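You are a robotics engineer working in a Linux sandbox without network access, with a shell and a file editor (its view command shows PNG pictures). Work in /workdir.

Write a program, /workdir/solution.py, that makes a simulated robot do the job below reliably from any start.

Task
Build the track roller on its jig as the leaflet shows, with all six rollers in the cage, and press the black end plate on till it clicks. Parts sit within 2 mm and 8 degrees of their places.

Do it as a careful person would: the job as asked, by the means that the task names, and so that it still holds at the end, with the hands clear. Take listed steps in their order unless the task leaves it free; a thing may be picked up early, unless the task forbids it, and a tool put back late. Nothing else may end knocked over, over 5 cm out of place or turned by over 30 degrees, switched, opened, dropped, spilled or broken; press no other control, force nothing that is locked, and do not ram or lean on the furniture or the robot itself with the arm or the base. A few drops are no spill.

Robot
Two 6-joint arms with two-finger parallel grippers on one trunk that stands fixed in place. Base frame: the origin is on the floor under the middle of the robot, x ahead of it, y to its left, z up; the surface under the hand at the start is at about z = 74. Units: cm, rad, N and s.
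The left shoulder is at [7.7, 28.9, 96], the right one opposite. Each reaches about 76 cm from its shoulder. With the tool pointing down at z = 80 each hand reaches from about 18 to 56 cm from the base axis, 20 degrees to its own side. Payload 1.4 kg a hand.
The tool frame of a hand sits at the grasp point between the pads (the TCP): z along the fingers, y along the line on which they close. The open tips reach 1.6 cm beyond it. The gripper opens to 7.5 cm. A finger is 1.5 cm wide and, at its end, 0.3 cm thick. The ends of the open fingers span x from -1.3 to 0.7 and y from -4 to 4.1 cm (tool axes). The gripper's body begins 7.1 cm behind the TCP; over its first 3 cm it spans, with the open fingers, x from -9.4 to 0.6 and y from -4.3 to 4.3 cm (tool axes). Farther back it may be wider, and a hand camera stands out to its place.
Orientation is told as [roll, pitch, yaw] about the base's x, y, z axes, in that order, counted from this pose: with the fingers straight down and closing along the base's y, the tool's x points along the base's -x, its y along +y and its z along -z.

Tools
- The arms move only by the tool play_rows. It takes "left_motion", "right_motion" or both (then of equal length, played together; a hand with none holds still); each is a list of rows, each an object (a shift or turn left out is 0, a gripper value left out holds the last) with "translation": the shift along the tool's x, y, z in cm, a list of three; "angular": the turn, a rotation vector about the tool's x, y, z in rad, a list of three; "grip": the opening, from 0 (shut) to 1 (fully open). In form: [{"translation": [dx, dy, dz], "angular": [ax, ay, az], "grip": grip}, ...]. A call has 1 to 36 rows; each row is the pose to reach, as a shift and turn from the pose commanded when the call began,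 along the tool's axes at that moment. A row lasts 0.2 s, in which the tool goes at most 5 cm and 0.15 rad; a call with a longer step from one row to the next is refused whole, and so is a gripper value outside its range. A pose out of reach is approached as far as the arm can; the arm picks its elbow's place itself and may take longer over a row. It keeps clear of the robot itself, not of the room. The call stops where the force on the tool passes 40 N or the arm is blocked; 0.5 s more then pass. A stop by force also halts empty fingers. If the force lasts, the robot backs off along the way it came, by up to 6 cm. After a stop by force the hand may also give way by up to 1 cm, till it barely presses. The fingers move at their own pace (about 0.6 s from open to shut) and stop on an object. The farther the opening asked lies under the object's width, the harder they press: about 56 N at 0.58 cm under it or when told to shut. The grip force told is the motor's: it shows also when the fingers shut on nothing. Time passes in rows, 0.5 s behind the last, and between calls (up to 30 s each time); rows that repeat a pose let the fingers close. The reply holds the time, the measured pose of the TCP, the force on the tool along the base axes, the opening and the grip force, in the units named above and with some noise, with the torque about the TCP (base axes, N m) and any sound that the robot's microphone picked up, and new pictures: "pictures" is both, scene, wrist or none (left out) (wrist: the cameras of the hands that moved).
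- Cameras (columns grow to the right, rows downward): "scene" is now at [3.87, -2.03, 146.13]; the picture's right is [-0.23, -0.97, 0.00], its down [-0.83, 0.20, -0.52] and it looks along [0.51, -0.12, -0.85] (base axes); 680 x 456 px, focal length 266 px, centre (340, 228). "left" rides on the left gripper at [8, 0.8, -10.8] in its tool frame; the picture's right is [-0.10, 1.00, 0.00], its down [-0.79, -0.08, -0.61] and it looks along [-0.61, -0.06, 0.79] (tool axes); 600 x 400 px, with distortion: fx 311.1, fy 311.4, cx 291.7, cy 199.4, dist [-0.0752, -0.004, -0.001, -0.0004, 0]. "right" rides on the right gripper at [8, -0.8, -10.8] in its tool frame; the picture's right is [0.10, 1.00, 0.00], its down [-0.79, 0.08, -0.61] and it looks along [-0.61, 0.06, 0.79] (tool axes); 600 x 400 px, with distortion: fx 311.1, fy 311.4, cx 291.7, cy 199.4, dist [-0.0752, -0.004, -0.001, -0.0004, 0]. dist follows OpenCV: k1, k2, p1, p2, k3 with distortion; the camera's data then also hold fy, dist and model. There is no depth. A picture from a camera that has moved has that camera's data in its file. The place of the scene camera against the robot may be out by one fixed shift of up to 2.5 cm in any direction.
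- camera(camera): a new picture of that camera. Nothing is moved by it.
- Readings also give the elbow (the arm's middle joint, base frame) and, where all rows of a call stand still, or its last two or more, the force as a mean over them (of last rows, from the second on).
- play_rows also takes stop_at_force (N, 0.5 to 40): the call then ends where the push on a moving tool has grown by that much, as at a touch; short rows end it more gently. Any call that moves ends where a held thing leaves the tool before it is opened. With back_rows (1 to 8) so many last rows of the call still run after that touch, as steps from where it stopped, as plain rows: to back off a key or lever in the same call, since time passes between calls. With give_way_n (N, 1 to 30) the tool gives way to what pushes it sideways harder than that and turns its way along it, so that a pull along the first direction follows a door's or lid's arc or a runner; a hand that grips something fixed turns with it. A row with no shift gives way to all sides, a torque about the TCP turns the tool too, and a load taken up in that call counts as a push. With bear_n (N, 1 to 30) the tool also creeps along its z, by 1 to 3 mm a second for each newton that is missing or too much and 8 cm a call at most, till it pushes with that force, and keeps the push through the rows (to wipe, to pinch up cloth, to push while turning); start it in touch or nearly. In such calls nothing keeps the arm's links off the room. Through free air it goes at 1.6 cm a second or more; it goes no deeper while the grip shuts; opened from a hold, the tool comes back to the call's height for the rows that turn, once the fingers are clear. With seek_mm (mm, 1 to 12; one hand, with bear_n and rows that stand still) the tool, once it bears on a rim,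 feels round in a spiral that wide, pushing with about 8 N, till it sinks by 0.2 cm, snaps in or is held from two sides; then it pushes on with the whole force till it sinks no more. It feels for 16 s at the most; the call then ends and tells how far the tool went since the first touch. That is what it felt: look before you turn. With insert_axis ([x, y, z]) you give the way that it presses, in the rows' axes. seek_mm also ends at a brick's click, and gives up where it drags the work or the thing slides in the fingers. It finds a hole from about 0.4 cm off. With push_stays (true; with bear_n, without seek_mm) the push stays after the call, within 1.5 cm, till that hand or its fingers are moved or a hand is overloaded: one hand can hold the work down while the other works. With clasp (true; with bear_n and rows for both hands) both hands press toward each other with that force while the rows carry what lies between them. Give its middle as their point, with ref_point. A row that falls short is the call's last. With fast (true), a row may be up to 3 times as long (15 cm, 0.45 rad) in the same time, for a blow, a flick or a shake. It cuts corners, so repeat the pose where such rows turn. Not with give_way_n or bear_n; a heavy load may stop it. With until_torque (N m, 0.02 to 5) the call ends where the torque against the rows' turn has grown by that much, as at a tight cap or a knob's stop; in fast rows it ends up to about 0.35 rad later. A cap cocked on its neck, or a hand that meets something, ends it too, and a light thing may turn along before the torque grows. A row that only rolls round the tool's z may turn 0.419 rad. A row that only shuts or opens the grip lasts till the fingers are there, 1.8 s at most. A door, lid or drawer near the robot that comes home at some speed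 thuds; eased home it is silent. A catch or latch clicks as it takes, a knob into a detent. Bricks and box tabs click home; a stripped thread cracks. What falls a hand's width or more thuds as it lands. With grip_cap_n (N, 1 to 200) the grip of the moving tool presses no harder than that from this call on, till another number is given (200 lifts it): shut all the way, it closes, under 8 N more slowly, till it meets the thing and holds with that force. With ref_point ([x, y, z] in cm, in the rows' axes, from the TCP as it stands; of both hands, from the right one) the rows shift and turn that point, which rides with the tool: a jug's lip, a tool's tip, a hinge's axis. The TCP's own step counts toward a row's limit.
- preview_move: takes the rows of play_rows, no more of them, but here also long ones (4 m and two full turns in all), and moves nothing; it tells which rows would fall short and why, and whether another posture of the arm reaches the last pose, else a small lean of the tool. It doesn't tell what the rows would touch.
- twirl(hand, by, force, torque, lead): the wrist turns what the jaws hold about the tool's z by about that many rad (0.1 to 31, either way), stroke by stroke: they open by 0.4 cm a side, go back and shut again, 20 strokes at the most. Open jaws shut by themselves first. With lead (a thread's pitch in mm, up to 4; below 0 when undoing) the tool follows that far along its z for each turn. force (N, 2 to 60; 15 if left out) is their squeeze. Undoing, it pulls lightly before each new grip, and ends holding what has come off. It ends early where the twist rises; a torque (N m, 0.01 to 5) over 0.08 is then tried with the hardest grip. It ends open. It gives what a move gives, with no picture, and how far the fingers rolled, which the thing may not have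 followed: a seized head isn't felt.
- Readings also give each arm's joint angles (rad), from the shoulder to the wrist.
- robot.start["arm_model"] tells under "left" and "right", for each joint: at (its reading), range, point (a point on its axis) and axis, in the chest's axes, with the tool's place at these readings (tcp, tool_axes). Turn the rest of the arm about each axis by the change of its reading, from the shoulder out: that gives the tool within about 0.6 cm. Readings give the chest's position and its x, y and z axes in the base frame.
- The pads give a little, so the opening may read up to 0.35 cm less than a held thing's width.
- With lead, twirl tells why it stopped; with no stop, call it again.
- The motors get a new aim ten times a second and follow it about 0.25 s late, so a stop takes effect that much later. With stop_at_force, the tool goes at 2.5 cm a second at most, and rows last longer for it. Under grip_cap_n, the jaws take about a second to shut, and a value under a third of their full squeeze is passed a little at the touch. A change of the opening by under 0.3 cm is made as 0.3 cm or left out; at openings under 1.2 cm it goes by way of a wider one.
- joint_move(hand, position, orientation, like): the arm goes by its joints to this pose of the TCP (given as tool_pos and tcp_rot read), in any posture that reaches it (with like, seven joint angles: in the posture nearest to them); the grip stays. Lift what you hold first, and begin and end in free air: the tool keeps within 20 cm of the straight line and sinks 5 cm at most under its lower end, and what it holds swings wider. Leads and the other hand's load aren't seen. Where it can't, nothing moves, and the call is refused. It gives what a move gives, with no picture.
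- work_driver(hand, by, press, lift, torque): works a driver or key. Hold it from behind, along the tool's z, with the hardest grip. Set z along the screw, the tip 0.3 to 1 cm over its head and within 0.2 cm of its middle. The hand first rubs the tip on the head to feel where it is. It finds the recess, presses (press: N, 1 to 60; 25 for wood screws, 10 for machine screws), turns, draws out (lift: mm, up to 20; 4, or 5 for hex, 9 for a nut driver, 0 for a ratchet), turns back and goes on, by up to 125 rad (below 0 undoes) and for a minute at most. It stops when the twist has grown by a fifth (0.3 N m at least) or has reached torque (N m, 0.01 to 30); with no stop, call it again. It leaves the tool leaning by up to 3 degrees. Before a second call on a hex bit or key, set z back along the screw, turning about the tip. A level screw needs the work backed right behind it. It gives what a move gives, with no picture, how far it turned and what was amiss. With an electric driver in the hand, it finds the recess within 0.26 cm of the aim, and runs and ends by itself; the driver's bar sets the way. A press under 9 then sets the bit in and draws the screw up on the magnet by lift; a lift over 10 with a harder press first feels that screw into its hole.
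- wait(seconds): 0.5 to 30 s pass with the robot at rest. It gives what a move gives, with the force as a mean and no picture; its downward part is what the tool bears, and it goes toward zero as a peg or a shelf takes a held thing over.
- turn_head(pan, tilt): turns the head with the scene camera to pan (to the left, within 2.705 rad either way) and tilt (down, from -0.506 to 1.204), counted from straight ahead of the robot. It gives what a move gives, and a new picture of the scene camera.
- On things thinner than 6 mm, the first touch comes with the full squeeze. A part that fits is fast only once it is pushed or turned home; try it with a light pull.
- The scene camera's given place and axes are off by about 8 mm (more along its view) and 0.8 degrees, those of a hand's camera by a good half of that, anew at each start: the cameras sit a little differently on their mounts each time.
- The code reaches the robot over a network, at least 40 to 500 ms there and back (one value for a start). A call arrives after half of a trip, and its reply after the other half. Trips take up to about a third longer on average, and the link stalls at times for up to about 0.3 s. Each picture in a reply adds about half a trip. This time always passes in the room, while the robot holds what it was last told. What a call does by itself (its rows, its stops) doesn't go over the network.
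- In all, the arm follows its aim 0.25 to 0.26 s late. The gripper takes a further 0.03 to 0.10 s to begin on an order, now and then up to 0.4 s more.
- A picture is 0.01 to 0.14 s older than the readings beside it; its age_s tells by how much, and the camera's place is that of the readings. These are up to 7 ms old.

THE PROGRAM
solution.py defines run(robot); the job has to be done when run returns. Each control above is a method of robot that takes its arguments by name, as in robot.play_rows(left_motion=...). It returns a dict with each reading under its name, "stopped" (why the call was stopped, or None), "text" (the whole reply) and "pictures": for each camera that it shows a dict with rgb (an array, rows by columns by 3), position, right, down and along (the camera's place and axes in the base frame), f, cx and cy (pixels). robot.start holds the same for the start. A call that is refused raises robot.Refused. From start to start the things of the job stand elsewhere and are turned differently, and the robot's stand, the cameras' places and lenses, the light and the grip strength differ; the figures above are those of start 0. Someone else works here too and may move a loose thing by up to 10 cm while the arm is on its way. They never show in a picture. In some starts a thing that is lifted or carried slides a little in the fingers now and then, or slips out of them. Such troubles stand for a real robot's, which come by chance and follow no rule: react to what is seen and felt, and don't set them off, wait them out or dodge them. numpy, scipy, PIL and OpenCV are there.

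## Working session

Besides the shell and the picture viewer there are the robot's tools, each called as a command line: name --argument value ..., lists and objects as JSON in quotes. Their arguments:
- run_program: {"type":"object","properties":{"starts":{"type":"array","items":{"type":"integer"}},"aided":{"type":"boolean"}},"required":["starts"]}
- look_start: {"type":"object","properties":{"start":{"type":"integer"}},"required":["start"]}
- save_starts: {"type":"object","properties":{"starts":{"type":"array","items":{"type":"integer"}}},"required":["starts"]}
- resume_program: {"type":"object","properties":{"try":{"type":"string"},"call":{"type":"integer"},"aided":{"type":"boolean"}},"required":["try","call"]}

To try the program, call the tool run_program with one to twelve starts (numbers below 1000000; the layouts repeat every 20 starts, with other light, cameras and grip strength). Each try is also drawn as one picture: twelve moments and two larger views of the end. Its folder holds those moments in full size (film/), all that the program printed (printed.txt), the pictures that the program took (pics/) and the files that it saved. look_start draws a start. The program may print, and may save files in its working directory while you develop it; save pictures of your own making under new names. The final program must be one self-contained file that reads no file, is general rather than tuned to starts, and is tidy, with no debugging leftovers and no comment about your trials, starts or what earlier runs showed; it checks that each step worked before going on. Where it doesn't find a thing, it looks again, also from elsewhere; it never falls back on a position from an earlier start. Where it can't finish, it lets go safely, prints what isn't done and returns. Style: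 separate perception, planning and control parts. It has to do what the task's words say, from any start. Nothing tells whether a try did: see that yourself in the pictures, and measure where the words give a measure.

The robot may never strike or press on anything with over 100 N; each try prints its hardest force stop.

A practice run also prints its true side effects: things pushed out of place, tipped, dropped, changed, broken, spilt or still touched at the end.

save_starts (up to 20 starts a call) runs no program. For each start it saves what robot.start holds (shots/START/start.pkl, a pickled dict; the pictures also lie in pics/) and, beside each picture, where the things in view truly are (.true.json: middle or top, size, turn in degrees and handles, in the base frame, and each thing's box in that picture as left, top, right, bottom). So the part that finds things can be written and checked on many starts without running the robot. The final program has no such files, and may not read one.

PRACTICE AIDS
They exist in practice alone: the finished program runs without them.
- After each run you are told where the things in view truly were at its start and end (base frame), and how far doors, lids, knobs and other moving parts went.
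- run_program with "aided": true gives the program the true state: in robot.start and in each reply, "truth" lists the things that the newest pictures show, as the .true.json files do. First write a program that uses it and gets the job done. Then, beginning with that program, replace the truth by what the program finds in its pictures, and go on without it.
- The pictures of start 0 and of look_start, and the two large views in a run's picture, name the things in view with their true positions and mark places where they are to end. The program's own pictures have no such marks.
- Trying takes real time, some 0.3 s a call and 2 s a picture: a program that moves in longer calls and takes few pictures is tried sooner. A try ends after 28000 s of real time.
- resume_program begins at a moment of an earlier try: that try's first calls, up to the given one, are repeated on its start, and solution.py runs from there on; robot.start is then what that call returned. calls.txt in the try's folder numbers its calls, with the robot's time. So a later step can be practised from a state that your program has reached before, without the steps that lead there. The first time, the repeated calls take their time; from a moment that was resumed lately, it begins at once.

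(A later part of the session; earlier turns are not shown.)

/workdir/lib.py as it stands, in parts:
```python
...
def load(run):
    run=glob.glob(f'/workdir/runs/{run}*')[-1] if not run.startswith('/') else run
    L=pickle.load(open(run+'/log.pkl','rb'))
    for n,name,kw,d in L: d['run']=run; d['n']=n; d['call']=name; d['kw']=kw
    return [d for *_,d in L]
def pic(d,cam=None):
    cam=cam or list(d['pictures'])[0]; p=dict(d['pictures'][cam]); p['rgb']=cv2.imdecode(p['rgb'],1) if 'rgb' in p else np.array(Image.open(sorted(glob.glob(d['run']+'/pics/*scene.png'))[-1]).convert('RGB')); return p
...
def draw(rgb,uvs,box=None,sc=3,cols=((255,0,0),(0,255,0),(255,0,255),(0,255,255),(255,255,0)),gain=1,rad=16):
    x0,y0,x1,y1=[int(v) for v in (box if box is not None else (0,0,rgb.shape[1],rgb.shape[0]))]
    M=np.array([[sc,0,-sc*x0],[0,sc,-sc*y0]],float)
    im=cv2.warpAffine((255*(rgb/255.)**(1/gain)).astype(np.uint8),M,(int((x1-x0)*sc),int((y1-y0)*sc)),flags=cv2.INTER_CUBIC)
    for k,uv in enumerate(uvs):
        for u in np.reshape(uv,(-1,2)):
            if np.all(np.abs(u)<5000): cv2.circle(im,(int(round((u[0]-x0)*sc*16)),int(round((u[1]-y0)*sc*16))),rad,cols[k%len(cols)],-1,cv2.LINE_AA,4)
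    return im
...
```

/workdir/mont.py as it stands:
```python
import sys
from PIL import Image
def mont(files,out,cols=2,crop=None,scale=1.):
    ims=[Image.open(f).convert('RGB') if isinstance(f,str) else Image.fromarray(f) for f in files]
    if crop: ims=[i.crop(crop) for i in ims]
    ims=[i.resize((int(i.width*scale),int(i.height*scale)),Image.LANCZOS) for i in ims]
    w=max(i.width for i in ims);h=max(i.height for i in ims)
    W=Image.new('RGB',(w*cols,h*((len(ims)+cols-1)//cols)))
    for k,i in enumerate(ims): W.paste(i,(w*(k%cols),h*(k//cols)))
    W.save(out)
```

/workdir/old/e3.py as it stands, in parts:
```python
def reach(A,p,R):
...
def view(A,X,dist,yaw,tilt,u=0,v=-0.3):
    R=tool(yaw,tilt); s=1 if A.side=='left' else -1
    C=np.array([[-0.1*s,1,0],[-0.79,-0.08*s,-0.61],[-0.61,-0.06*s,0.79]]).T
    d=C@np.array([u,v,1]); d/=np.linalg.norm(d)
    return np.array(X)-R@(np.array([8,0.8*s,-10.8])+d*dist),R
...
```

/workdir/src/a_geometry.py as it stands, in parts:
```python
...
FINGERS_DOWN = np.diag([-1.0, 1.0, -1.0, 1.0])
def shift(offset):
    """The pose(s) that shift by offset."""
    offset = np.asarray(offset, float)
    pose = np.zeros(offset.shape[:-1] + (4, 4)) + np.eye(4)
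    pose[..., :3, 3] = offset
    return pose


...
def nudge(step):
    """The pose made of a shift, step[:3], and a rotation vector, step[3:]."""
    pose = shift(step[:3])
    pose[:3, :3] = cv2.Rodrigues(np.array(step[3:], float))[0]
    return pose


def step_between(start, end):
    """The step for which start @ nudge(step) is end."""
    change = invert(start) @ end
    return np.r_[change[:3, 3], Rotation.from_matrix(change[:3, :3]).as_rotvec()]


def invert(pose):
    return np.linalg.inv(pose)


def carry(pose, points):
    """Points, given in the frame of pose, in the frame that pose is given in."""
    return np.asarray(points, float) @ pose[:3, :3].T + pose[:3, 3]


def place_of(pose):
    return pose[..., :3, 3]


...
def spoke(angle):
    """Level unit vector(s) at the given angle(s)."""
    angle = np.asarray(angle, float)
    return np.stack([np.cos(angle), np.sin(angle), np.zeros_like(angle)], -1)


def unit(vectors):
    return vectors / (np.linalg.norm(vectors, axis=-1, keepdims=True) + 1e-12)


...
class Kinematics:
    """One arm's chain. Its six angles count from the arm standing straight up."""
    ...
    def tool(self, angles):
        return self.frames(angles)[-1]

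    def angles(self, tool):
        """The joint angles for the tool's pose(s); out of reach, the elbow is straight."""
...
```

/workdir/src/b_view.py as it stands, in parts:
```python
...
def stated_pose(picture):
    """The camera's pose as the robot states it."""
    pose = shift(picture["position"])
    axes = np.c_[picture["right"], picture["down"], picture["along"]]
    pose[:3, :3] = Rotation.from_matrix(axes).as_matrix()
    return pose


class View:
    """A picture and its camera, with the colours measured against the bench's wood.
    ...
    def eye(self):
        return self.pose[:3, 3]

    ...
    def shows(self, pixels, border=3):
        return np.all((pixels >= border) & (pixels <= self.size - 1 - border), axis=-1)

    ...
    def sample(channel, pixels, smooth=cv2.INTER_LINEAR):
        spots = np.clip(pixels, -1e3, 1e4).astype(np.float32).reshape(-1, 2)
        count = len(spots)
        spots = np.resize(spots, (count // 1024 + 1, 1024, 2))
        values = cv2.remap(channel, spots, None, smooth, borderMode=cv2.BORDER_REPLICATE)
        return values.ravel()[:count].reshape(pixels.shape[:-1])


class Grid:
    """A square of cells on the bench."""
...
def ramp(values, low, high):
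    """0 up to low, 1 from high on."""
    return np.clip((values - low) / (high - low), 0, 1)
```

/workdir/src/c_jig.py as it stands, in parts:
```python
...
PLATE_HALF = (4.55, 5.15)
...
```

run_program --starts '[102,107,108,110,113,119,105,118]' --aided true

```text
start 102: the program ran to its end; ended at 121 s after 37 calls; force stops 0; side effects: none; picture: runs/012_start102/film.png
truly, at the start (base frame, cm): flanged inner race middle [23.1, -4.2, 75.8], turned 9.0 degrees; brass cage middle [27.1, 9.2, 74.9], turned 0.0 degrees; steel tyre middle [43.6, 14.6, 75.2], turned -7.0 degrees; bearing roller middle [50.3, 5.2, 75.0], turned -9.0 degrees; bearing roller middle [46.6, -4.8, 75.0], turned 47.0 degrees; bearing roller middle [45.8, -12.5, 75.0], turned 32.0 degrees; bearing roller middle [38.8, 5.5, 74.6], turned -12.0 degrees; bearing roller middle [40.2, -20.5, 75.0], turned 65.0 degrees; bearing roller middle [44.1, -23.7, 75.0], turned 18.0 degrees; black end plate middle [44.7, 1.2, 74.4], turned -108.0 degrees; roller block middle [32.3, -15.0, 74.6], turned -90.0 degrees; green steel type middle [34.9, -30.3, 77.0], turned -90.0 degrees; purple steel type middle [39.7, -30.3, 77.0], turned -90.0 degrees; red steel type middle [34.9, -34.7, 77.0], turned 0.0 degrees; type block middle [37.3, -32.5, 75.1], turned -90.0 degrees; white steel type middle [39.7, -34.7, 77.0], turned -180.0 degrees
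truly, at the end (base frame, cm): flanged inner race middle [23.1, -4.2, 75.8], turned 9.0 degrees; brass cage middle [27.1, 9.2, 74.9], turned 0.0 degrees; steel tyre middle [43.6, 14.6, 75.2], turned -7.0 degrees; bearing roller middle [50.3, 5.2, 75.0], turned -9.0 degrees; bearing roller middle [46.6, -4.8, 75.0], turned 47.0 degrees; bearing roller middle [45.8, -12.5, 75.0], turned 32.0 degrees; bearing roller middle [38.8, 5.5, 74.6], turned -12.0 degrees; bearing roller middle [40.2, -20.5, 75.0], turned 65.0 degrees; bearing roller middle [44.1, -23.7, 75.0], turned 18.0 degrees; black end plate middle [44.7, 1.2, 74.4], turned -108.0 degrees; red hose plug middle [28.4, 46.9, 74.7], turned -180.0 degrees; green hose plug middle [23.9, 33.9, 74.7], turned -180.0 degrees; red steel type middle [34.9, -34.7, 77.0], turned 0.0 degrees; blue steel type middle [34.9, -61.3, 77.0], turned 0.0 degrees; yellow hose plug middle [37.4, 44.9, 74.7], turned -180.0 degrees; green steel type middle [34.9, -30.3, 77.0], turned -90.0 degrees

start 107: the program ran to its end; ended at 133 s after 38 calls; force stops 0; side effects: none; picture: runs/012_start107/film.png
truly, at the start (base frame, cm): flanged inner race middle [30.6, 2.8, 75.8], turned -67.0 degrees; brass cage middle [32.7, 14.1, 74.9], turned -91.0 degrees; steel tyre middle [44.4, 26.5, 75.2], turned -64.0 degrees; bearing roller middle [37.6, 6.3, 75.8], turned -151.0 degrees; bearing roller middle [42.0, 2.2, 75.8], turned -124.0 degrees; bearing roller middle [23.6, 12.9, 75.0], turned -15.0 degrees; bearing roller middle [48.9, -17.1, 75.0], turned 110.0 degrees; bearing roller middle [44.1, 8.3, 75.0], turned 52.0 degrees; bearing roller middle [52.5, -0.2, 75.0], turned 156.0 degrees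; black end plate middle [50.1, -7.3, 74.4], turned -59.0 degrees; roller block middle [37.3, -10.0, 74.6], turned -90.0 degrees; green steel type middle [39.9, -25.3, 77.0], turned -90.0 degrees; purple steel type middle [44.7, -25.3, 77.0], turned -90.0 degrees; red steel type middle [39.9, -29.7, 77.0], turned 0.0 degrees; type block middle [42.3, -27.5, 75.1], turned -90.0 degrees; white steel type middle [44.7, -29.7, 77.0], turned -180.0 degrees
truly, at the end (base frame, cm): flanged inner race middle [30.6, 2.8, 75.8], turned -67.0 degrees; brass cage middle [32.7, 14.1, 74.9], turned -91.0 degrees; steel tyre middle [44.4, 26.5, 75.2], turned -64.0 degrees; bearing roller middle [37.6, 6.3, 75.8], turned -151.0 degrees; bearing roller middle [42.0, 2.2, 75.8], turned -124.0 degrees; bearing roller middle [23.6, 12.9, 75.0], turned -15.0 degrees; bearing roller middle [48.9, -17.1, 75.0], turned 110.0 degrees; bearing roller middle [44.1, 8.3, 75.0], turned 52.0 degrees; bearing roller middle [52.5, -0.2, 75.0], turned 156.0 degrees; black end plate middle [50.1, -7.3, 74.4], turned -59.0 degrees; green hose plug middle [28.9, 38.9, 74.7], turned -180.0 degrees; red hose plug middle [33.4, 51.9, 74.7], turned -180.0 degrees; blue steel type middle [39.9, -56.3, 77.0], turned 0.0 degrees; blue hose plug middle [37.9, 36.4, 74.7], turned -180.0 degrees; orange steel type middle [39.9, -60.7, 77.0], turned -90.0 degrees; yellow hose plug middle [42.4, 49.9, 74.7], turned -180.0 degrees

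start 108: the program ran to its end; ended at 131 s after 36 calls; force stops 0; side effects: none; picture: runs/012_start108/film.png
truly, at the start (base frame, cm): flanged inner race middle [46.5, 6.4, 75.8], turned 95.0 degrees; brass cage middle [26.1, -10.4, 74.9], turned 97.0 degrees; steel tyre middle [39.4, 17.4, 75.2], turned 73.0 degrees; bearing roller middle [35.9, -13.4, 74.6], turned -180.0 degrees; bearing roller middle [21.6, -3.5, 75.0], turned 96.0 degrees; bearing roller middle [49.5, -7.6, 75.0], turned 97.0 degrees; bearing roller middle [25.8, -3.7, 75.0], turned -120.0 degrees; bearing roller middle [45.8, -23.9, 75.0], turned 104.0 degrees; bearing roller middle [56.2, -11.5, 75.0], turned -179.0 degrees; black end plate middle [25.1, -23.2, 74.4], turned -53.0 degrees; roller block middle [37.3, -20.0, 74.6], turned -90.0 degrees; green hose plug middle [28.9, 28.9, 74.7], turned -180.0 degrees; blue hose plug middle [37.9, 26.4, 74.7], turned -180.0 degrees; green steel type middle [39.9, -35.3, 77.0], turned -90.0 degrees; purple steel type middle [44.7, -35.3, 77.0], turned -90.0 degrees; red hose plug middle [33.4, 41.9, 74.7], turned -180.0 degrees
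truly, at the end (base frame, cm): flanged inner race middle [46.5, 6.4, 75.8], turned 95.0 degrees; brass cage middle [26.1, -10.4, 74.9], turned 97.0 degrees; steel tyre middle [39.4, 17.4, 75.2], turned 73.0 degrees; bearing roller middle [35.9, -13.4, 74.6], turned -180.0 degrees; bearing roller middle [21.6, -3.5, 75.0], turned 96.0 degrees; bearing roller middle [25.8, -3.7, 75.0], turned -120.0 degrees; bearing roller middle [45.8, -23.9, 75.0], turned 104.0 degrees; black end plate middle [25.1, -23.2, 74.4], turned -53.0 degrees; red hose plug middle [33.4, 41.9, 74.7], turned -180.0 degrees; red steel type middle [39.9, -39.7, 77.0], turned 0.0 degrees; green hose plug middle [28.9, 28.9, 74.7], turned -180.0 degrees; green steel type middle [39.9, -35.3, 77.0], turned -90.0 degrees; yellow hose plug middle [42.4, 39.9, 74.7], turned -180.0 degrees; white steel type middle [44.7, -39.7, 77.0], turned -180.0 degrees; type block middle [42.3, -37.5, 75.1], turned -90.0 degrees; blue steel type middle [39.9, -66.3, 77.0], turned 0.0 degrees

start 110: the program ran to its end; ended at 127 s after 37 calls; force stops 0; side effects: none; picture: runs/012_start110/film.png
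truly, at the start (base frame, cm): flanged inner race middle [56.7, 12.2, 75.8], turned 175.0 degrees; brass cage middle [30.5, 23.9, 74.9], turned -51.0 degrees; steel tyre middle [49.8, 21.0, 75.2], turned -103.0 degrees; bearing roller middle [26.3, 10.5, 75.0], turned -31.0 degrees; bearing roller middle [41.9, 27.3, 75.0], turned 70.0 degrees; bearing roller middle [46.5, 9.8, 75.8], turned 39.0 degrees; bearing roller middle [39.3, 5.2, 75.8], turned 36.0 degrees; bearing roller middle [35.1, 5.7, 75.0], turned 13.0 degrees; bearing roller middle [37.2, -18.0, 75.0], turned 86.0 degrees; black end plate middle [31.1, -2.8, 74.4], turned -139.0 degrees; roller block middle [42.3, -5.0, 74.6], turned -90.0 degrees; green steel type middle [44.9, -20.3, 77.0], turned -90.0 degrees; red steel type middle [44.9, -24.7, 77.0], turned 0.0 degrees; purple steel type middle [49.7, -20.3, 77.0], turned -90.0 degrees; type block middle [47.3, -22.5, 75.1], turned -90.0 degrees; white steel type middle [49.7, -24.7, 77.0], turned -180.0 degrees
truly, at the end (base frame, cm): flanged inner race middle [56.7, 12.2, 75.8], turned 175.0 degrees; brass cage middle [30.5, 23.9, 74.9], turned -51.0 degrees; steel tyre middle [49.8, 21.0, 75.2], turned -103.0 degrees; bearing roller middle [26.3, 10.5, 75.0], turned -31.0 degrees; bearing roller middle [36.4, 19.0, 75.0], turned 71.0 degrees; bearing roller middle [46.5, 9.8, 75.8], turned 39.0 degrees; bearing roller middle [39.3, 5.2, 75.8], turned 36.0 degrees; bearing roller middle [35.1, 5.7, 75.0], turned 13.0 degrees; bearing roller middle [37.2, -18.0, 75.0], turned 86.0 degrees; black end plate middle [31.1, -2.8, 74.4], turned -139.0 degrees; green hose plug middle [33.9, 43.9, 74.7], turned -180.0 degrees; red hose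 plug middle [38.4, 56.9, 74.7], turned -180.0 degrees; blue steel type middle [44.9, -51.3, 77.0], turned 0.0 degrees; blue hose plug middle [42.9, 41.4, 74.7], turned -180.0 degrees; orange steel type middle [44.9, -55.7, 77.0], turned -90.0 degrees; type block middle [47.3, -53.5, 75.1], turned -90.0 degrees

start 113: the program ran to its end; ended at 124 s after 37 calls; force stops 0; side effects: none; picture: runs/012_start113/film.png
truly, at the start (base frame, cm): flanged inner race middle [20.7, -12.2, 75.8], turned 69.0 degrees; brass cage middle [43.7, 21.0, 74.9], turned 18.0 degrees; steel tyre middle [41.3, 30.7, 75.2], turned 60.0 degrees; bearing roller middle [47.4, 12.3, 75.0], turned 94.0 degrees; bearing roller middle [48.9, -12.8, 75.0], turned 150.0 degrees; bearing roller middle [26.2, 4.8, 75.0], turned -75.0 degrees; bearing roller middle [33.8, 21.9, 75.0], turned -161.0 degrees; bearing roller middle [29.2, 16.5, 75.0], turned 178.0 degrees; bearing roller middle [40.1, 8.4, 74.6], turned 89.0 degrees; black end plate middle [45.0, -5.4, 74.4], turned -149.0 degrees; blue hose plug middle [32.9, 41.4, 74.7], turned -180.0 degrees; roller block middle [32.3, -5.0, 74.6], turned -90.0 degrees; green steel type middle [34.9, -20.3, 77.0], turned -90.0 degrees; green hose plug middle [23.9, 43.9, 74.7], turned -180.0 degrees; purple steel type middle [39.7, -20.3, 77.0], turned -90.0 degrees; red steel type middle [34.9, -24.7, 77.0], turned 0.0 degrees
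truly, at the end (base frame, cm): flanged inner race middle [20.7, -12.2, 75.8], turned 69.0 degrees; brass cage middle [43.7, 21.0, 74.9], turned 18.0 degrees; steel tyre middle [41.3, 30.7, 75.2], turned 60.0 degrees; bearing roller middle [26.2, 4.8, 75.0], turned -75.0 degrees; bearing roller middle [33.8, 21.9, 75.0], turned -161.0 degrees; bearing roller middle [29.2, 16.5, 75.0], turned 178.0 degrees; bearing roller middle [40.1, 8.4, 74.6], turned 89.0 degrees; black end plate middle [45.0, -5.4, 74.4], turned -149.0 degrees; green hose plug middle [23.9, 43.9, 74.7], turned -180.0 degrees; red hose plug middle [28.4, 56.9, 74.7], turned -180.0 degrees; blue steel type middle [34.9, -51.3, 77.0], turned 0.0 degrees; blue hose plug middle [32.9, 41.4, 74.7], turned -180.0 degrees; orange steel type middle [34.9, -55.7, 77.0], turned -90.0 degrees; yellow steel type middle [39.7, -51.3, 77.0], turned -90.0 degrees; type block middle [37.3, -53.5, 75.1], turned -90.0 degrees; yellow hose plug middle [37.4, 54.9, 74.7], turned -180.0 degrees

start 119: the program ran to its end; ended at 131 s after 39 calls; force stops 0; side effects: none; picture: runs/012_start119/film.png
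truly, at the start (base frame, cm): flanged inner race middle [45.8, 3.8, 75.8], turned 175.0 degrees; brass cage middle [38.8, 26.2, 74.9], turned 38.0 degrees; steel tyre middle [47.0, 15.5, 75.2], turned -109.0 degrees; bearing roller middle [34.9, -24.8, 75.0], turned -79.0 degrees; bearing roller middle [30.4, -22.8, 75.0], turned 147.0 degrees; bearing roller middle [36.6, 1.2, 75.8], turned 172.0 degrees; bearing roller middle [42.1, 9.2, 75.0], turned -37.0 degrees; bearing roller middle [27.7, 3.6, 75.0], turned 37.0 degrees; bearing roller middle [23.7, -0.7, 75.0], turned -164.0 degrees; black end plate middle [44.2, -8.7, 74.4], turned -18.0 degrees; roller block middle [32.3, -15.0, 74.6], turned -90.0 degrees; red hose plug middle [28.4, 46.9, 74.7], turned -180.0 degrees; yellow hose plug middle [37.4, 44.9, 74.7], turned -180.0 degrees; green steel type middle [34.9, -30.3, 77.0], turned -90.0 degrees; green hose plug middle [23.9, 33.9, 74.7], turned -180.0 degrees; purple steel type middle [39.7, -30.3, 77.0], turned -90.0 degrees
truly, at the end (base frame, cm): flanged inner race middle [45.8, 3.8, 75.8], turned 175.0 degrees; brass cage middle [38.8, 26.2, 74.9], turned 38.0 degrees; steel tyre middle [47.0, 15.5, 75.2], turned -109.0 degrees; bearing roller middle [34.9, -24.8, 75.0], turned -79.0 degrees; bearing roller middle [30.4, -22.8, 75.0], turned 147.0 degrees; bearing roller middle [36.6, 1.2, 75.8], turned 172.0 degrees; bearing roller middle [42.1, 9.2, 75.0], turned -37.0 degrees; bearing roller middle [27.7, 3.6, 75.0], turned 37.0 degrees; bearing roller middle [23.7, -0.7, 75.0], turned -164.0 degrees; black end plate middle [44.2, -8.7, 74.4], turned -18.0 degrees; red hose plug middle [28.4, 46.9, 74.7], turned -180.0 degrees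; green hose plug middle [23.9, 33.9, 74.7], turned -180.0 degrees; red steel type middle [34.9, -34.7, 77.0], turned 0.0 degrees; blue steel type middle [34.9, -61.3, 77.0], turned 0.0 degrees; yellow hose plug middle [37.4, 44.9, 74.7], turned -180.0 degrees; green steel type middle [34.9, -30.3, 77.0], turned -90.0 degrees

start 105: the program ran to its end; ended at 130 s after 37 calls; force stops 0; side effects: none; picture: runs/012_start105/film.png
truly, at the start (base frame, cm): flanged inner race middle [29.8, 15.5, 75.8], turned 60.0 degrees; brass cage middle [51.2, 12.9, 74.9], turned 57.0 degrees; steel tyre middle [39.9, 27.2, 75.2], turned -58.0 degrees; bearing roller middle [26.6, -2.7, 75.0], turned 120.0 degrees; bearing roller middle [26.1, 7.1, 75.0], turned -175.0 degrees; bearing roller middle [59.1, -4.8, 75.0], turned 134.0 degrees; bearing roller middle [57.8, -10.6, 75.0], turned -77.0 degrees; bearing roller middle [50.5, -4.7, 75.0], turned -139.0 degrees; bearing roller middle [41.1, 17.6, 75.0], turned 157.0 degrees; black end plate middle [51.0, 2.3, 74.4], turned 7.0 degrees; green hose plug middle [33.9, 38.9, 74.7], turned -180.0 degrees; red steel type middle [44.9, -29.7, 77.0], turned 0.0 degrees; blue hose plug middle [42.9, 36.4, 74.7], turned -180.0 degrees; blue steel type middle [44.9, -56.3, 77.0], turned 0.0 degrees; green steel type middle [44.9, -25.3, 77.0], turned -90.0 degrees; white steel type middle [49.7, -29.7, 77.0], turned -180.0 degrees
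truly, at the end (base frame, cm): flanged inner race middle [29.8, 15.5, 75.8], turned 60.0 degrees; brass cage middle [51.2, 12.9, 74.9], turned 57.0 degrees; steel tyre middle [39.9, 27.2, 75.2], turned -58.0 degrees; bearing roller middle [59.1, -4.8, 75.0], turned 134.0 degrees; bearing roller middle [57.8, -10.6, 75.0], turned -77.0 degrees; bearing roller middle [50.5, -4.7, 75.0], turned -139.0 degrees; black end plate middle [51.0, 2.3, 74.4], turned 7.0 degrees; green hose plug middle [33.9, 38.9, 74.7], turned -180.0 degrees; red hose plug middle [38.4, 51.9, 74.7], turned -180.0 degrees; blue steel type middle [44.9, -56.3, 77.0], turned 0.0 degrees; orange steel type middle [44.9, -60.7, 77.0], turned -90.0 degrees; blue hose plug middle [42.9, 36.4, 74.7], turned -180.0 degrees; yellow hose plug middle [47.4, 49.9, 74.7], turned -180.0 degrees; red steel type middle [44.9, -29.7, 77.0], turned 0.0 degrees; type block middle [47.3, -58.5, 75.1], turned -90.0 degrees; yellow steel type middle [49.7, -56.3, 77.0], turned -90.0 degrees

start 118: the program ran to its end; ended at 137 s after 38 calls; force stops 0; side effects: none; picture: runs/012_start118/film.png
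truly, at the start (base frame, cm): flanged inner race middle [29.3, 15.2, 75.8], turned -143.0 degrees; brass cage middle [47.6, -13.2, 74.9], turned -177.0 degrees; steel tyre middle [53.3, 7.4, 75.2], turned -68.0 degrees; bearing roller middle [31.9, 1.7, 75.0], turned 25.0 degrees; bearing roller middle [24.3, -16.5, 75.0], turned 168.0 degrees; bearing roller middle [31.4, -13.1, 75.0], turned 141.0 degrees; bearing roller middle [48.6, -3.0, 75.0], turned -90.0 degrees; bearing roller middle [31.2, -28.0, 75.0], turned 69.0 degrees; bearing roller middle [30.7, -6.4, 75.0], turned 14.0 degrees; black end plate middle [53.3, -21.4, 74.4], turned 168.0 degrees; roller block middle [37.3, -20.0, 74.6], turned -90.0 degrees; blue hose plug middle [37.9, 26.4, 74.7], turned -180.0 degrees; green hose plug middle [28.9, 28.9, 74.7], turned -180.0 degrees; green steel type middle [39.9, -35.3, 77.0], turned -90.0 degrees; purple steel type middle [44.7, -35.3, 77.0], turned -90.0 degrees; red steel type middle [39.9, -39.7, 77.0], turned 0.0 degrees
truly, at the end (base frame, cm): flanged inner race middle [29.3, 15.2, 75.8], turned -143.0 degrees; brass cage middle [47.6, -13.2, 74.9], turned -177.0 degrees; steel tyre middle [53.3, 7.4, 75.2], turned -68.0 degrees; bearing roller middle [37.4, 2.4, 75.0], turned 26.0 degrees; bearing roller middle [24.3, -16.5, 75.0], turned 168.0 degrees; bearing roller middle [31.4, -13.1, 75.0], turned 141.0 degrees; bearing roller middle [48.6, -3.0, 75.0], turned -90.0 degrees; bearing roller middle [31.2, -28.0, 75.0], turned 69.0 degrees; bearing roller middle [30.7, -6.4, 75.0], turned 14.0 degrees; black end plate middle [53.3, -21.4, 74.4], turned 168.0 degrees; red hose plug middle [33.4, 41.9, 74.7], turned -180.0 degrees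; green hose plug middle [28.9, 28.9, 74.7], turned -180.0 degrees; red steel type middle [39.9, -39.7, 77.0], turned 0.0 degrees; green steel type middle [39.9, -35.3, 77.0], turned -90.0 degrees; yellow hose plug middle [42.4, 39.9, 74.7], turned -180.0 degrees; white steel type middle [44.7, -39.7, 77.0], turned -180.0 degrees
```

```bash
cd /workdir && cat >> src/b_view.py <<'E'


# ======================================================================================
# Perception: fitting outlines
# ======================================================================================

# An outline has a row for each point of an edge, in the thing's own frame: the point,
# the way along the edge, a way across it, the channel that shows it, and whether that
# channel rises (1) or falls (-1) across it, or may do either (0).
LIGHT, COOL, HUE = range(3)
FAINTEST = np.array([0.03, 0.015, 0.04])


def edge_rows(points, along, across, channel, sense):
    columns = np.broadcast_arrays(points, along, across)
    return np.c_[np.hstack(columns), np.tile([channel, sense], (len(columns[0]), 1))]


def line_edge(start, end, across, channel, sense, count):
    points = np.linspace(start, end, 2 * count + 1)[1::2]
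    return edge_rows(points, unit(np.subtract(end, start)), np.array(across, float), channel, sense)


def ring_edge(eye, radius, z, side, channel, sense, count=48, middle=(0, 0, 0)):
    """A level circle: its "near" or "far" side as seen from eye, or "all" of it."""
    out = spoke((np.arange(count) + 0.5) * 2 * np.pi / count)
    points = middle + radius * out + z * Z
    near = ((eye - points) * out).sum(1) > 0
    rows = edge_rows(points, np.cross(Z, out), out, channel, sense)
    return rows[{"near": near, "far": ~near, "all": near | True}[side]]


def wall_edges(eye, radius, low, high, channel, sense, count=6):
    """The two sides of an upright cylinder as seen from eye."""
    half = np.arccos(min(radius / max(np.hypot(*eye[:2]), 1e-6), 1))
    outs = spoke(np.arctan2(eye[1], eye[0]) + np.array([-half, half]))
    return np.vstack([line_edge(radius * out + low * Z, radius * out + high * Z, out,
                                channel, sense, count) for out in outs])


def tubes(pose, shape):
    """Tells of points whether they lie in tubes (inner and outer radius, foot, top)."""
    to_local = invert(pose)

    def contains(points):
        local = carry(to_local, points)
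        radius, z = np.hypot(local[..., 0], local[..., 1]), local[..., 2]
        return np.any([(radius >= inner) & (radius < outer) & (z > foot) & (z < top)
                       for inner, outer, foot, top in shape], axis=0)
    return contains


def in_sight(view, points, blockers):
    """Which points the camera sees past the blockers (tests like that of tubes)."""
    clear = view.shows(view.pixels(points))
    steps = np.r_[np.arange(0.2, 3, 0.1), np.arange(3, 22, 0.3)]
    to_eye = view.eye - points
    lengths = np.minimum(steps, np.linalg.norm(to_eye, axis=-1)[..., None] - 3)
    rays = points[..., None, :] + unit(to_eye)[..., None, :] * lengths[..., None]
    for contains in blockers:
        clear &= ~contains(rays).any(-1)
    return clear


@dataclass
class Fit:
    pose: np.ndarray
    support: float = 0.0
    seen: float = 0.0
    doubt: np.ndarray = None


class OutlineFitter:
    """Finds the pose at which a thing's outline lies on the edges of a view."""

    def __init__(self, view, outline, body=(), blockers=()):
        self.view, self.outline, self.body, self.blockers = view, outline, body, list(blockers)
        self.channels = (view.light, view.cool, view.hue)

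    def lay_out(self, pose):
        """The rows in sight, their pixels, the way across them there, and their share."""
        rows = self.outline(carry(invert(pose), self.view.eye))
        blockers = self.blockers + ([tubes(pose, self.body)] if self.body else [])
        clear = in_sight(self.view, carry(pose, rows[:, :3]), blockers)
        rows = rows[clear]
        pixels, along, across = (self.view.pixels(carry(pose, rows[:, :3] + 0.01 * way))
                                 for way in (0, rows[:, 3:6], rows[:, 6:9]))
        normals = unit(along - pixels)[:, ::-1] * [1, -1]
        normals *= np.sign(((across - pixels) * normals).sum(1))[:, None]
        return rows, pixels, normals, clear.mean()

    def values(self, rows, pixels, smooth=cv2.INTER_LINEAR):
        """Each row's channel at its pixels, in units of the faintest edge."""
        values = np.zeros(pixels.shape[:-1], np.float32)
        for index, channel in enumerate(self.channels):
            mine = rows[:, 9] == index
            if mine.any():
                values[mine] = View.sample(channel, pixels[mine], smooth) / FAINTEST[index]
        return values

    def search(self, pose, reach):
        """The best shift of pose along its x and y, within reach."""
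        rows, pixels, normals, _ = self.lay_out(pose)
        if len(rows) < 6:
            return pose
        cell = max(1.5 * np.linalg.norm(place_of(pose) - self.view.eye) / self.view.focal[0],
                   reach / 22)
        offsets = Grid((0, 0), reach, cell).points(0).reshape(-1, 3)
        offsets = offsets[np.linalg.norm(offsets, axis=1) <= reach]
        spots = self.view.pixels(carry(pose, rows[:, None, :3] + offsets))
        across = 2.0 * normals[:, None]
        rise = self.values(rows, spots + across) - self.values(rows, spots - across)
        rise = np.where(rows[:, 10:] == 0, np.abs(rise) - 1.5, rise * rows[:, 10:])
        return pose @ shift(offsets[np.argmax(np.tanh(rise / 6).sum(0))])

    def find_edges(self, rows, pixels, normals, window):
        """How far across each row the edge lies, in pixels, and how clear it is (0 to 1)."""
        steps = np.arange(-2 * window - 5, 2 * window + 5.1) / 2
        spots = pixels[:, None] + normals[:, None] * steps[:, None]
        slope = 2 * ndimage.gaussian_filter1d(self.values(rows, spots, cv2.INTER_CUBIC), 1.4, order=1)
        slope = np.where(rows[:, 10:] == 0, np.abs(slope), slope * rows[:, 10:])
        before, here, after = slope[:, 3:-5], slope[:, 4:-4], slope[:, 5:-3]
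        peaks = np.where((here >= before) & (here > after), np.maximum(here, 0), 0)
        best = np.argmax(peaks * np.exp(-0.5 * (steps[4:-4] / window) ** 2), axis=1)
        before, here, after, peak = (a[np.arange(len(rows)), best] for a in (before, here, after, peaks))
        offset = steps[4:-4][best] + 0.25 * (before - after) / np.minimum(before - 2 * here + after, -1e-6)
        return np.where(peak > 0, offset, 0), ramp(peak, 0.4, 1.4)

    def refine(self, pose, guess, spread, windows):
        """Pulls pose onto the edges; spread says how far each freedom may leave guess."""
        firmness = np.diag(1 / np.square(spread))
        for window in windows:
            rows, pixels, normals, seen = self.lay_out(pose)
            if len(rows) < 6:
                return Fit(guess)
            offsets, clarity = self.find_edges(rows, pixels, normals, window)
            points = rows[:, :3]
            pull = np.stack([((self.view.pixels(carry(pose, points + 1e-3 * way)) - pixels)
                              * normals).sum(1) / 1e-3 for way in (X, Y, Z)], 1)
            pull = np.c_[pull, np.cross(points, pull)]
            step = np.zeros(6)
            for scale in (1.0, 0.5, 0.3, 0.25):
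                weights = clarity / (1 + ((offsets - pull @ step) / (scale * window)) ** 2) ** 2
                weights = weights / (0.35 * window) ** 2
                doubt = np.linalg.inv(pull.T @ (pull * weights[:, None]) + firmness)
                step = doubt @ (pull.T @ (weights * offsets) - firmness @ step_between(guess, pose))
            pose = pose @ nudge(step)
        support = np.mean(clarity * (np.abs(offsets - pull @ step) < 0.9))
        return Fit(pose, float(support), float(seen), doubt)

    def fit(self, guess, spread, reach=0.0, windows=(4, 3, 2, 2)):
        return self.refine(self.search(guess, reach) if reach else guess, guess, spread, windows)
E
cat >> src/c_jig.py <<'E'


JIG_BODY = ((0, 2.1, 0.8, 1.9), (0, 0.45, 1.9, 3.8))


def jig_outline(eye):
    edges = [ring_edge(eye, 2.176, 0.8, "near", COOL, 1, 60),
             ring_edge(eye, 2.176, 1.92, "far", COOL, 1, 60)]
    for out, along, (depth, half) in ((X, Y, PLATE_HALF), (Y, X, PLATE_HALF[::-1])):
        for way in (out, -out):
            middle = way * (depth + 0.063 * (eye @ way > depth)) + 0.8 * Z
            ends = 0.94 * half * along
            edges.append(line_edge(middle - ends, middle + ends, way, COOL, -1, 26))
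    for washer in ((3.5, 4.1, 0), (3.5, -4.1, 0), (-3.5, 4.1, 0), (-3.5, -4.1, 0)):
        edges += [ring_edge(eye, 0.85, 0.8, "near", HUE, 1, 16, washer),
                  ring_edge(eye, 0.85, 0.97, "far", HUE, 1, 16, washer)]
    return np.vstack(edges)


# ======================================================================================
# Perception: the hand
# ======================================================================================

TIP = 1.6
TIP_FRONT, TIP_BACK = 0.6, -0.5
FULL_OPENING = 7.5


def finger_back(z):
    """The x of a finger's slanted edge."""
    return np.interp(z, [-4.7, -3.8, -2.7, TIP], [-9.4, -6.45, -4.95, TIP_BACK])


def finger_thickness(z):
    return np.interp(z, [-7.0, -0.9, TIP], [3.0, 0.75, 0.3])


def hand_blocker(tool, width, margin=0.15):
    """Tells of points whether they lie in the hand."""
    to_local = invert(tool)

    def contains(points):
        x, y, z = np.moveaxis(carry(to_local, points), -1, 0)
        depth = np.abs(y) - width / 2
        finger = ((z < TIP + margin) & (x > finger_back(z) - 1.5 * margin) & (depth > -margin)
                  & (depth < finger_thickness(z) + margin))
        return (x < TIP_FRONT + margin) & (finger | (z < -5.2) & (np.abs(y) < 7))
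    return contains


def fingers_outline(eye):
    edges = []
    for out in (Y, -Y):
        front, back = (x * X + out * FULL_OPENING / 2 + TIP * Z for x in (TIP_FRONT, TIP_BACK))
        corner = front + 0.3 * out
        edges += [line_edge(front, back, -out, LIGHT, 1, 8),
                  line_edge(back, back + [-3.3, 0, -3.2], -out, LIGHT, 1, 10),
                  line_edge(front + 0.05 * out, corner - 0.05 * out, X, LIGHT, 1, 5),
                  line_edge(corner, corner + 0.27 * out - 1.5 * Z, out, LIGHT, 1, 10)]
    return np.vstack(edges)
E
cat >> lib.py <<'E'
RUNS=sorted(glob.glob('/workdir/runs/01[12]_*'))
def readq(K,d,side):
    T=shift(d[side+'_tool_pos']); T[:3,:3]=Rotation.from_euler('xyz',d[side+'_tcp_rot']).as_matrix(); return K.angles(T@FINGERS_DOWN)
def truth(d):
    t=d['truth']; return t['things'] if isinstance(t,dict) else t
E
cat > t1.py <<'E'
from lib import *
ims=[];S=[];RES=[]
for run in RUNS:
    L=load(run)
    for side in('right','left'):
        D=[d for d in L if d['tag']=='jig' and side in d['pictures']]
        if not D: continue
        K=Kinematics(L[0],side); p=pic(D[0]); M=invert(K.tool(readq(K,D[0],side)))@stated_pose(p)
        p['rgb']=np.mean([pic(d)['rgb'] for d in D],0); v=View(p,M)
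        F=OutlineFitter(v,fingers_outline); g=np.eye(4)
        f=F.fit(g,[.4,.4,.4,.006,.006,.006],1.0,(7,5,3,2,2,2)); s=step_between(g,f.pose); S.append(s)
        rows,px,n,_=F.lay_out(f.pose); off,cl=F.find_edges(rows,px,n,2); RES.append(off)
        print(run[-3:],side,round(f.support,2),s[:3],np.degrees(s[3:]))
        if len(ims)<8:
            for k in (0,33):
                u=px[k]; ims.append(draw(p['rgb'],[px],(u[0]-22,u[1]-12,u[0]+22,u[1]+68),6,gain=1.8))
print(np.mean(S,0),np.std(S,0)); print(np.mean(RES,0).reshape(2,-1).round(1)); print(np.std(RES,0).reshape(2,-1).round(1))
mont(ims,'a.png',8,scale=0.8)
E
python3 t1.py
```

```text
100 right 0.81 [ 0.297 -0.204 -0.361] [ 0.098  0.022 -0.107]
100 left 0.82 [-0.341 -0.203 -0.67 ] [-0.137  0.027  0.076]
103 right 0.8 [0.138 0.083 0.26 ] [-0.059  0.004  0.069]
114 right 0.52 [-0.18   0.205 -0.184] [-0.037 -0.017  0.007]
114 left 0.82 [-0.421  0.709  0.149] [-0.064  0.031  0.041]
117 right 0.81 [ 0.374  0.22  -0.454] [ 0.094  0.037 -0.1  ]
117 left 0.82 [0.193 0.155 0.019] [-0.078  0.018  0.033]
102 right 0.84 [-0.044 -0.27   0.024] [ 0.019  0.01  -0.008]
102 left 0.83 [0.094 0.22  0.629] [-0.029  0.052  0.003]
105 right 0.47 [-0.876  0.054 -0.425] [ 0.05  -0.027 -0.083]
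105 left 0.79 [-0.087  0.116  0.203] [ 0.057  0.013 -0.106]
107 right 0.47 [ 0.199 -0.204  0.069] [-0.191 -0.013  0.306]
107 left 0.49 [-0.051  0.054 -0.272] [ 0.118 -0.012 -0.147]
108 right 0.76 [-0.346  0.038 -0.121] [ 0.194  0.02  -0.229]
108 left 0.82 [-0.315  0.051  0.044] [-0.033  0.004  0.   ]
110 right 0.8 [ 0.439 -0.144 -0.655] [-0.115  0.005  0.157]
110 left 0.84 [-1.003  0.122  0.283] [-0.017  0.013 -0.065]
113 right 0.85 [-0.188  0.03  -0.299] [ 0.159 -0.001 -0.131]
113 left 0.82 [ 0.206 -0.318 -0.593] [-0.101  0.017  0.094]
118 right 0.85 [-0.506  0.184  0.832] [ 0.227  0.012 -0.243]
118 left 0.8 [ 0.192 -0.057  0.174] [ 0.274  0.028 -0.329]
119 right 0.8 [0.057 0.288 0.22 ] [ 0.154  0.033 -0.172]
119 left 0.84 [-0.247 -0.521  0.273] [-0.05   0.035  0.004]
[-0.105  0.026 -0.037  0.     0.    -0.001] [0.363 0.247 0.384 0.002 0.    0.002]
[[-0.1 -0.  -0.   0.1 -0.  -0.  -0.  -0.1 -0.3 -0.4 -0.6 -0.8 -1.1 -1.7 -1.8  0.1  0.6  0.4 -0.1  0.2  0.6  0.6  0.5 -0.1 -0.  -0.1 -0.1 -0.1 -0.1 -0.  -0.2 -0.   0. ]
 [-0.3  0.1 -0.1 -0.2  0.2  0.1 -0.1 -0.3 -0.3 -0.4 -0.6 -0.5 -1.  -1.3 -1.9 -0.1  0.6  0.5 -0.2  0.1  0.5  0.7  0.5  0.1 -0.2 -0.1 -0.1 -0.2 -0.1 -0.3 -0.2 -0.1 -0.1]]
[[0.2 0.2 0.3 0.5 0.1 0.2 0.1 0.1 0.3 0.3 0.2 0.3 0.3 0.3 1.5 1.6 0.8 0.9 0.3 0.3 0.4 0.4 0.4 0.1 0.3 0.1 0.1 0.1 0.1 0.1 0.5 0.3 0.5]
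 [0.4 0.5 0.5 0.6 0.8 0.4 0.4 0.5 0.2 0.3 0.3 0.6 0.7 1.  0.9 1.4 1.1 0.9 0.2 0.2 0.3 0.4 0.5 0.5 0.4 0.1 0.1 0.5 0.1 0.5 0.5 0.3 0.2]]
```

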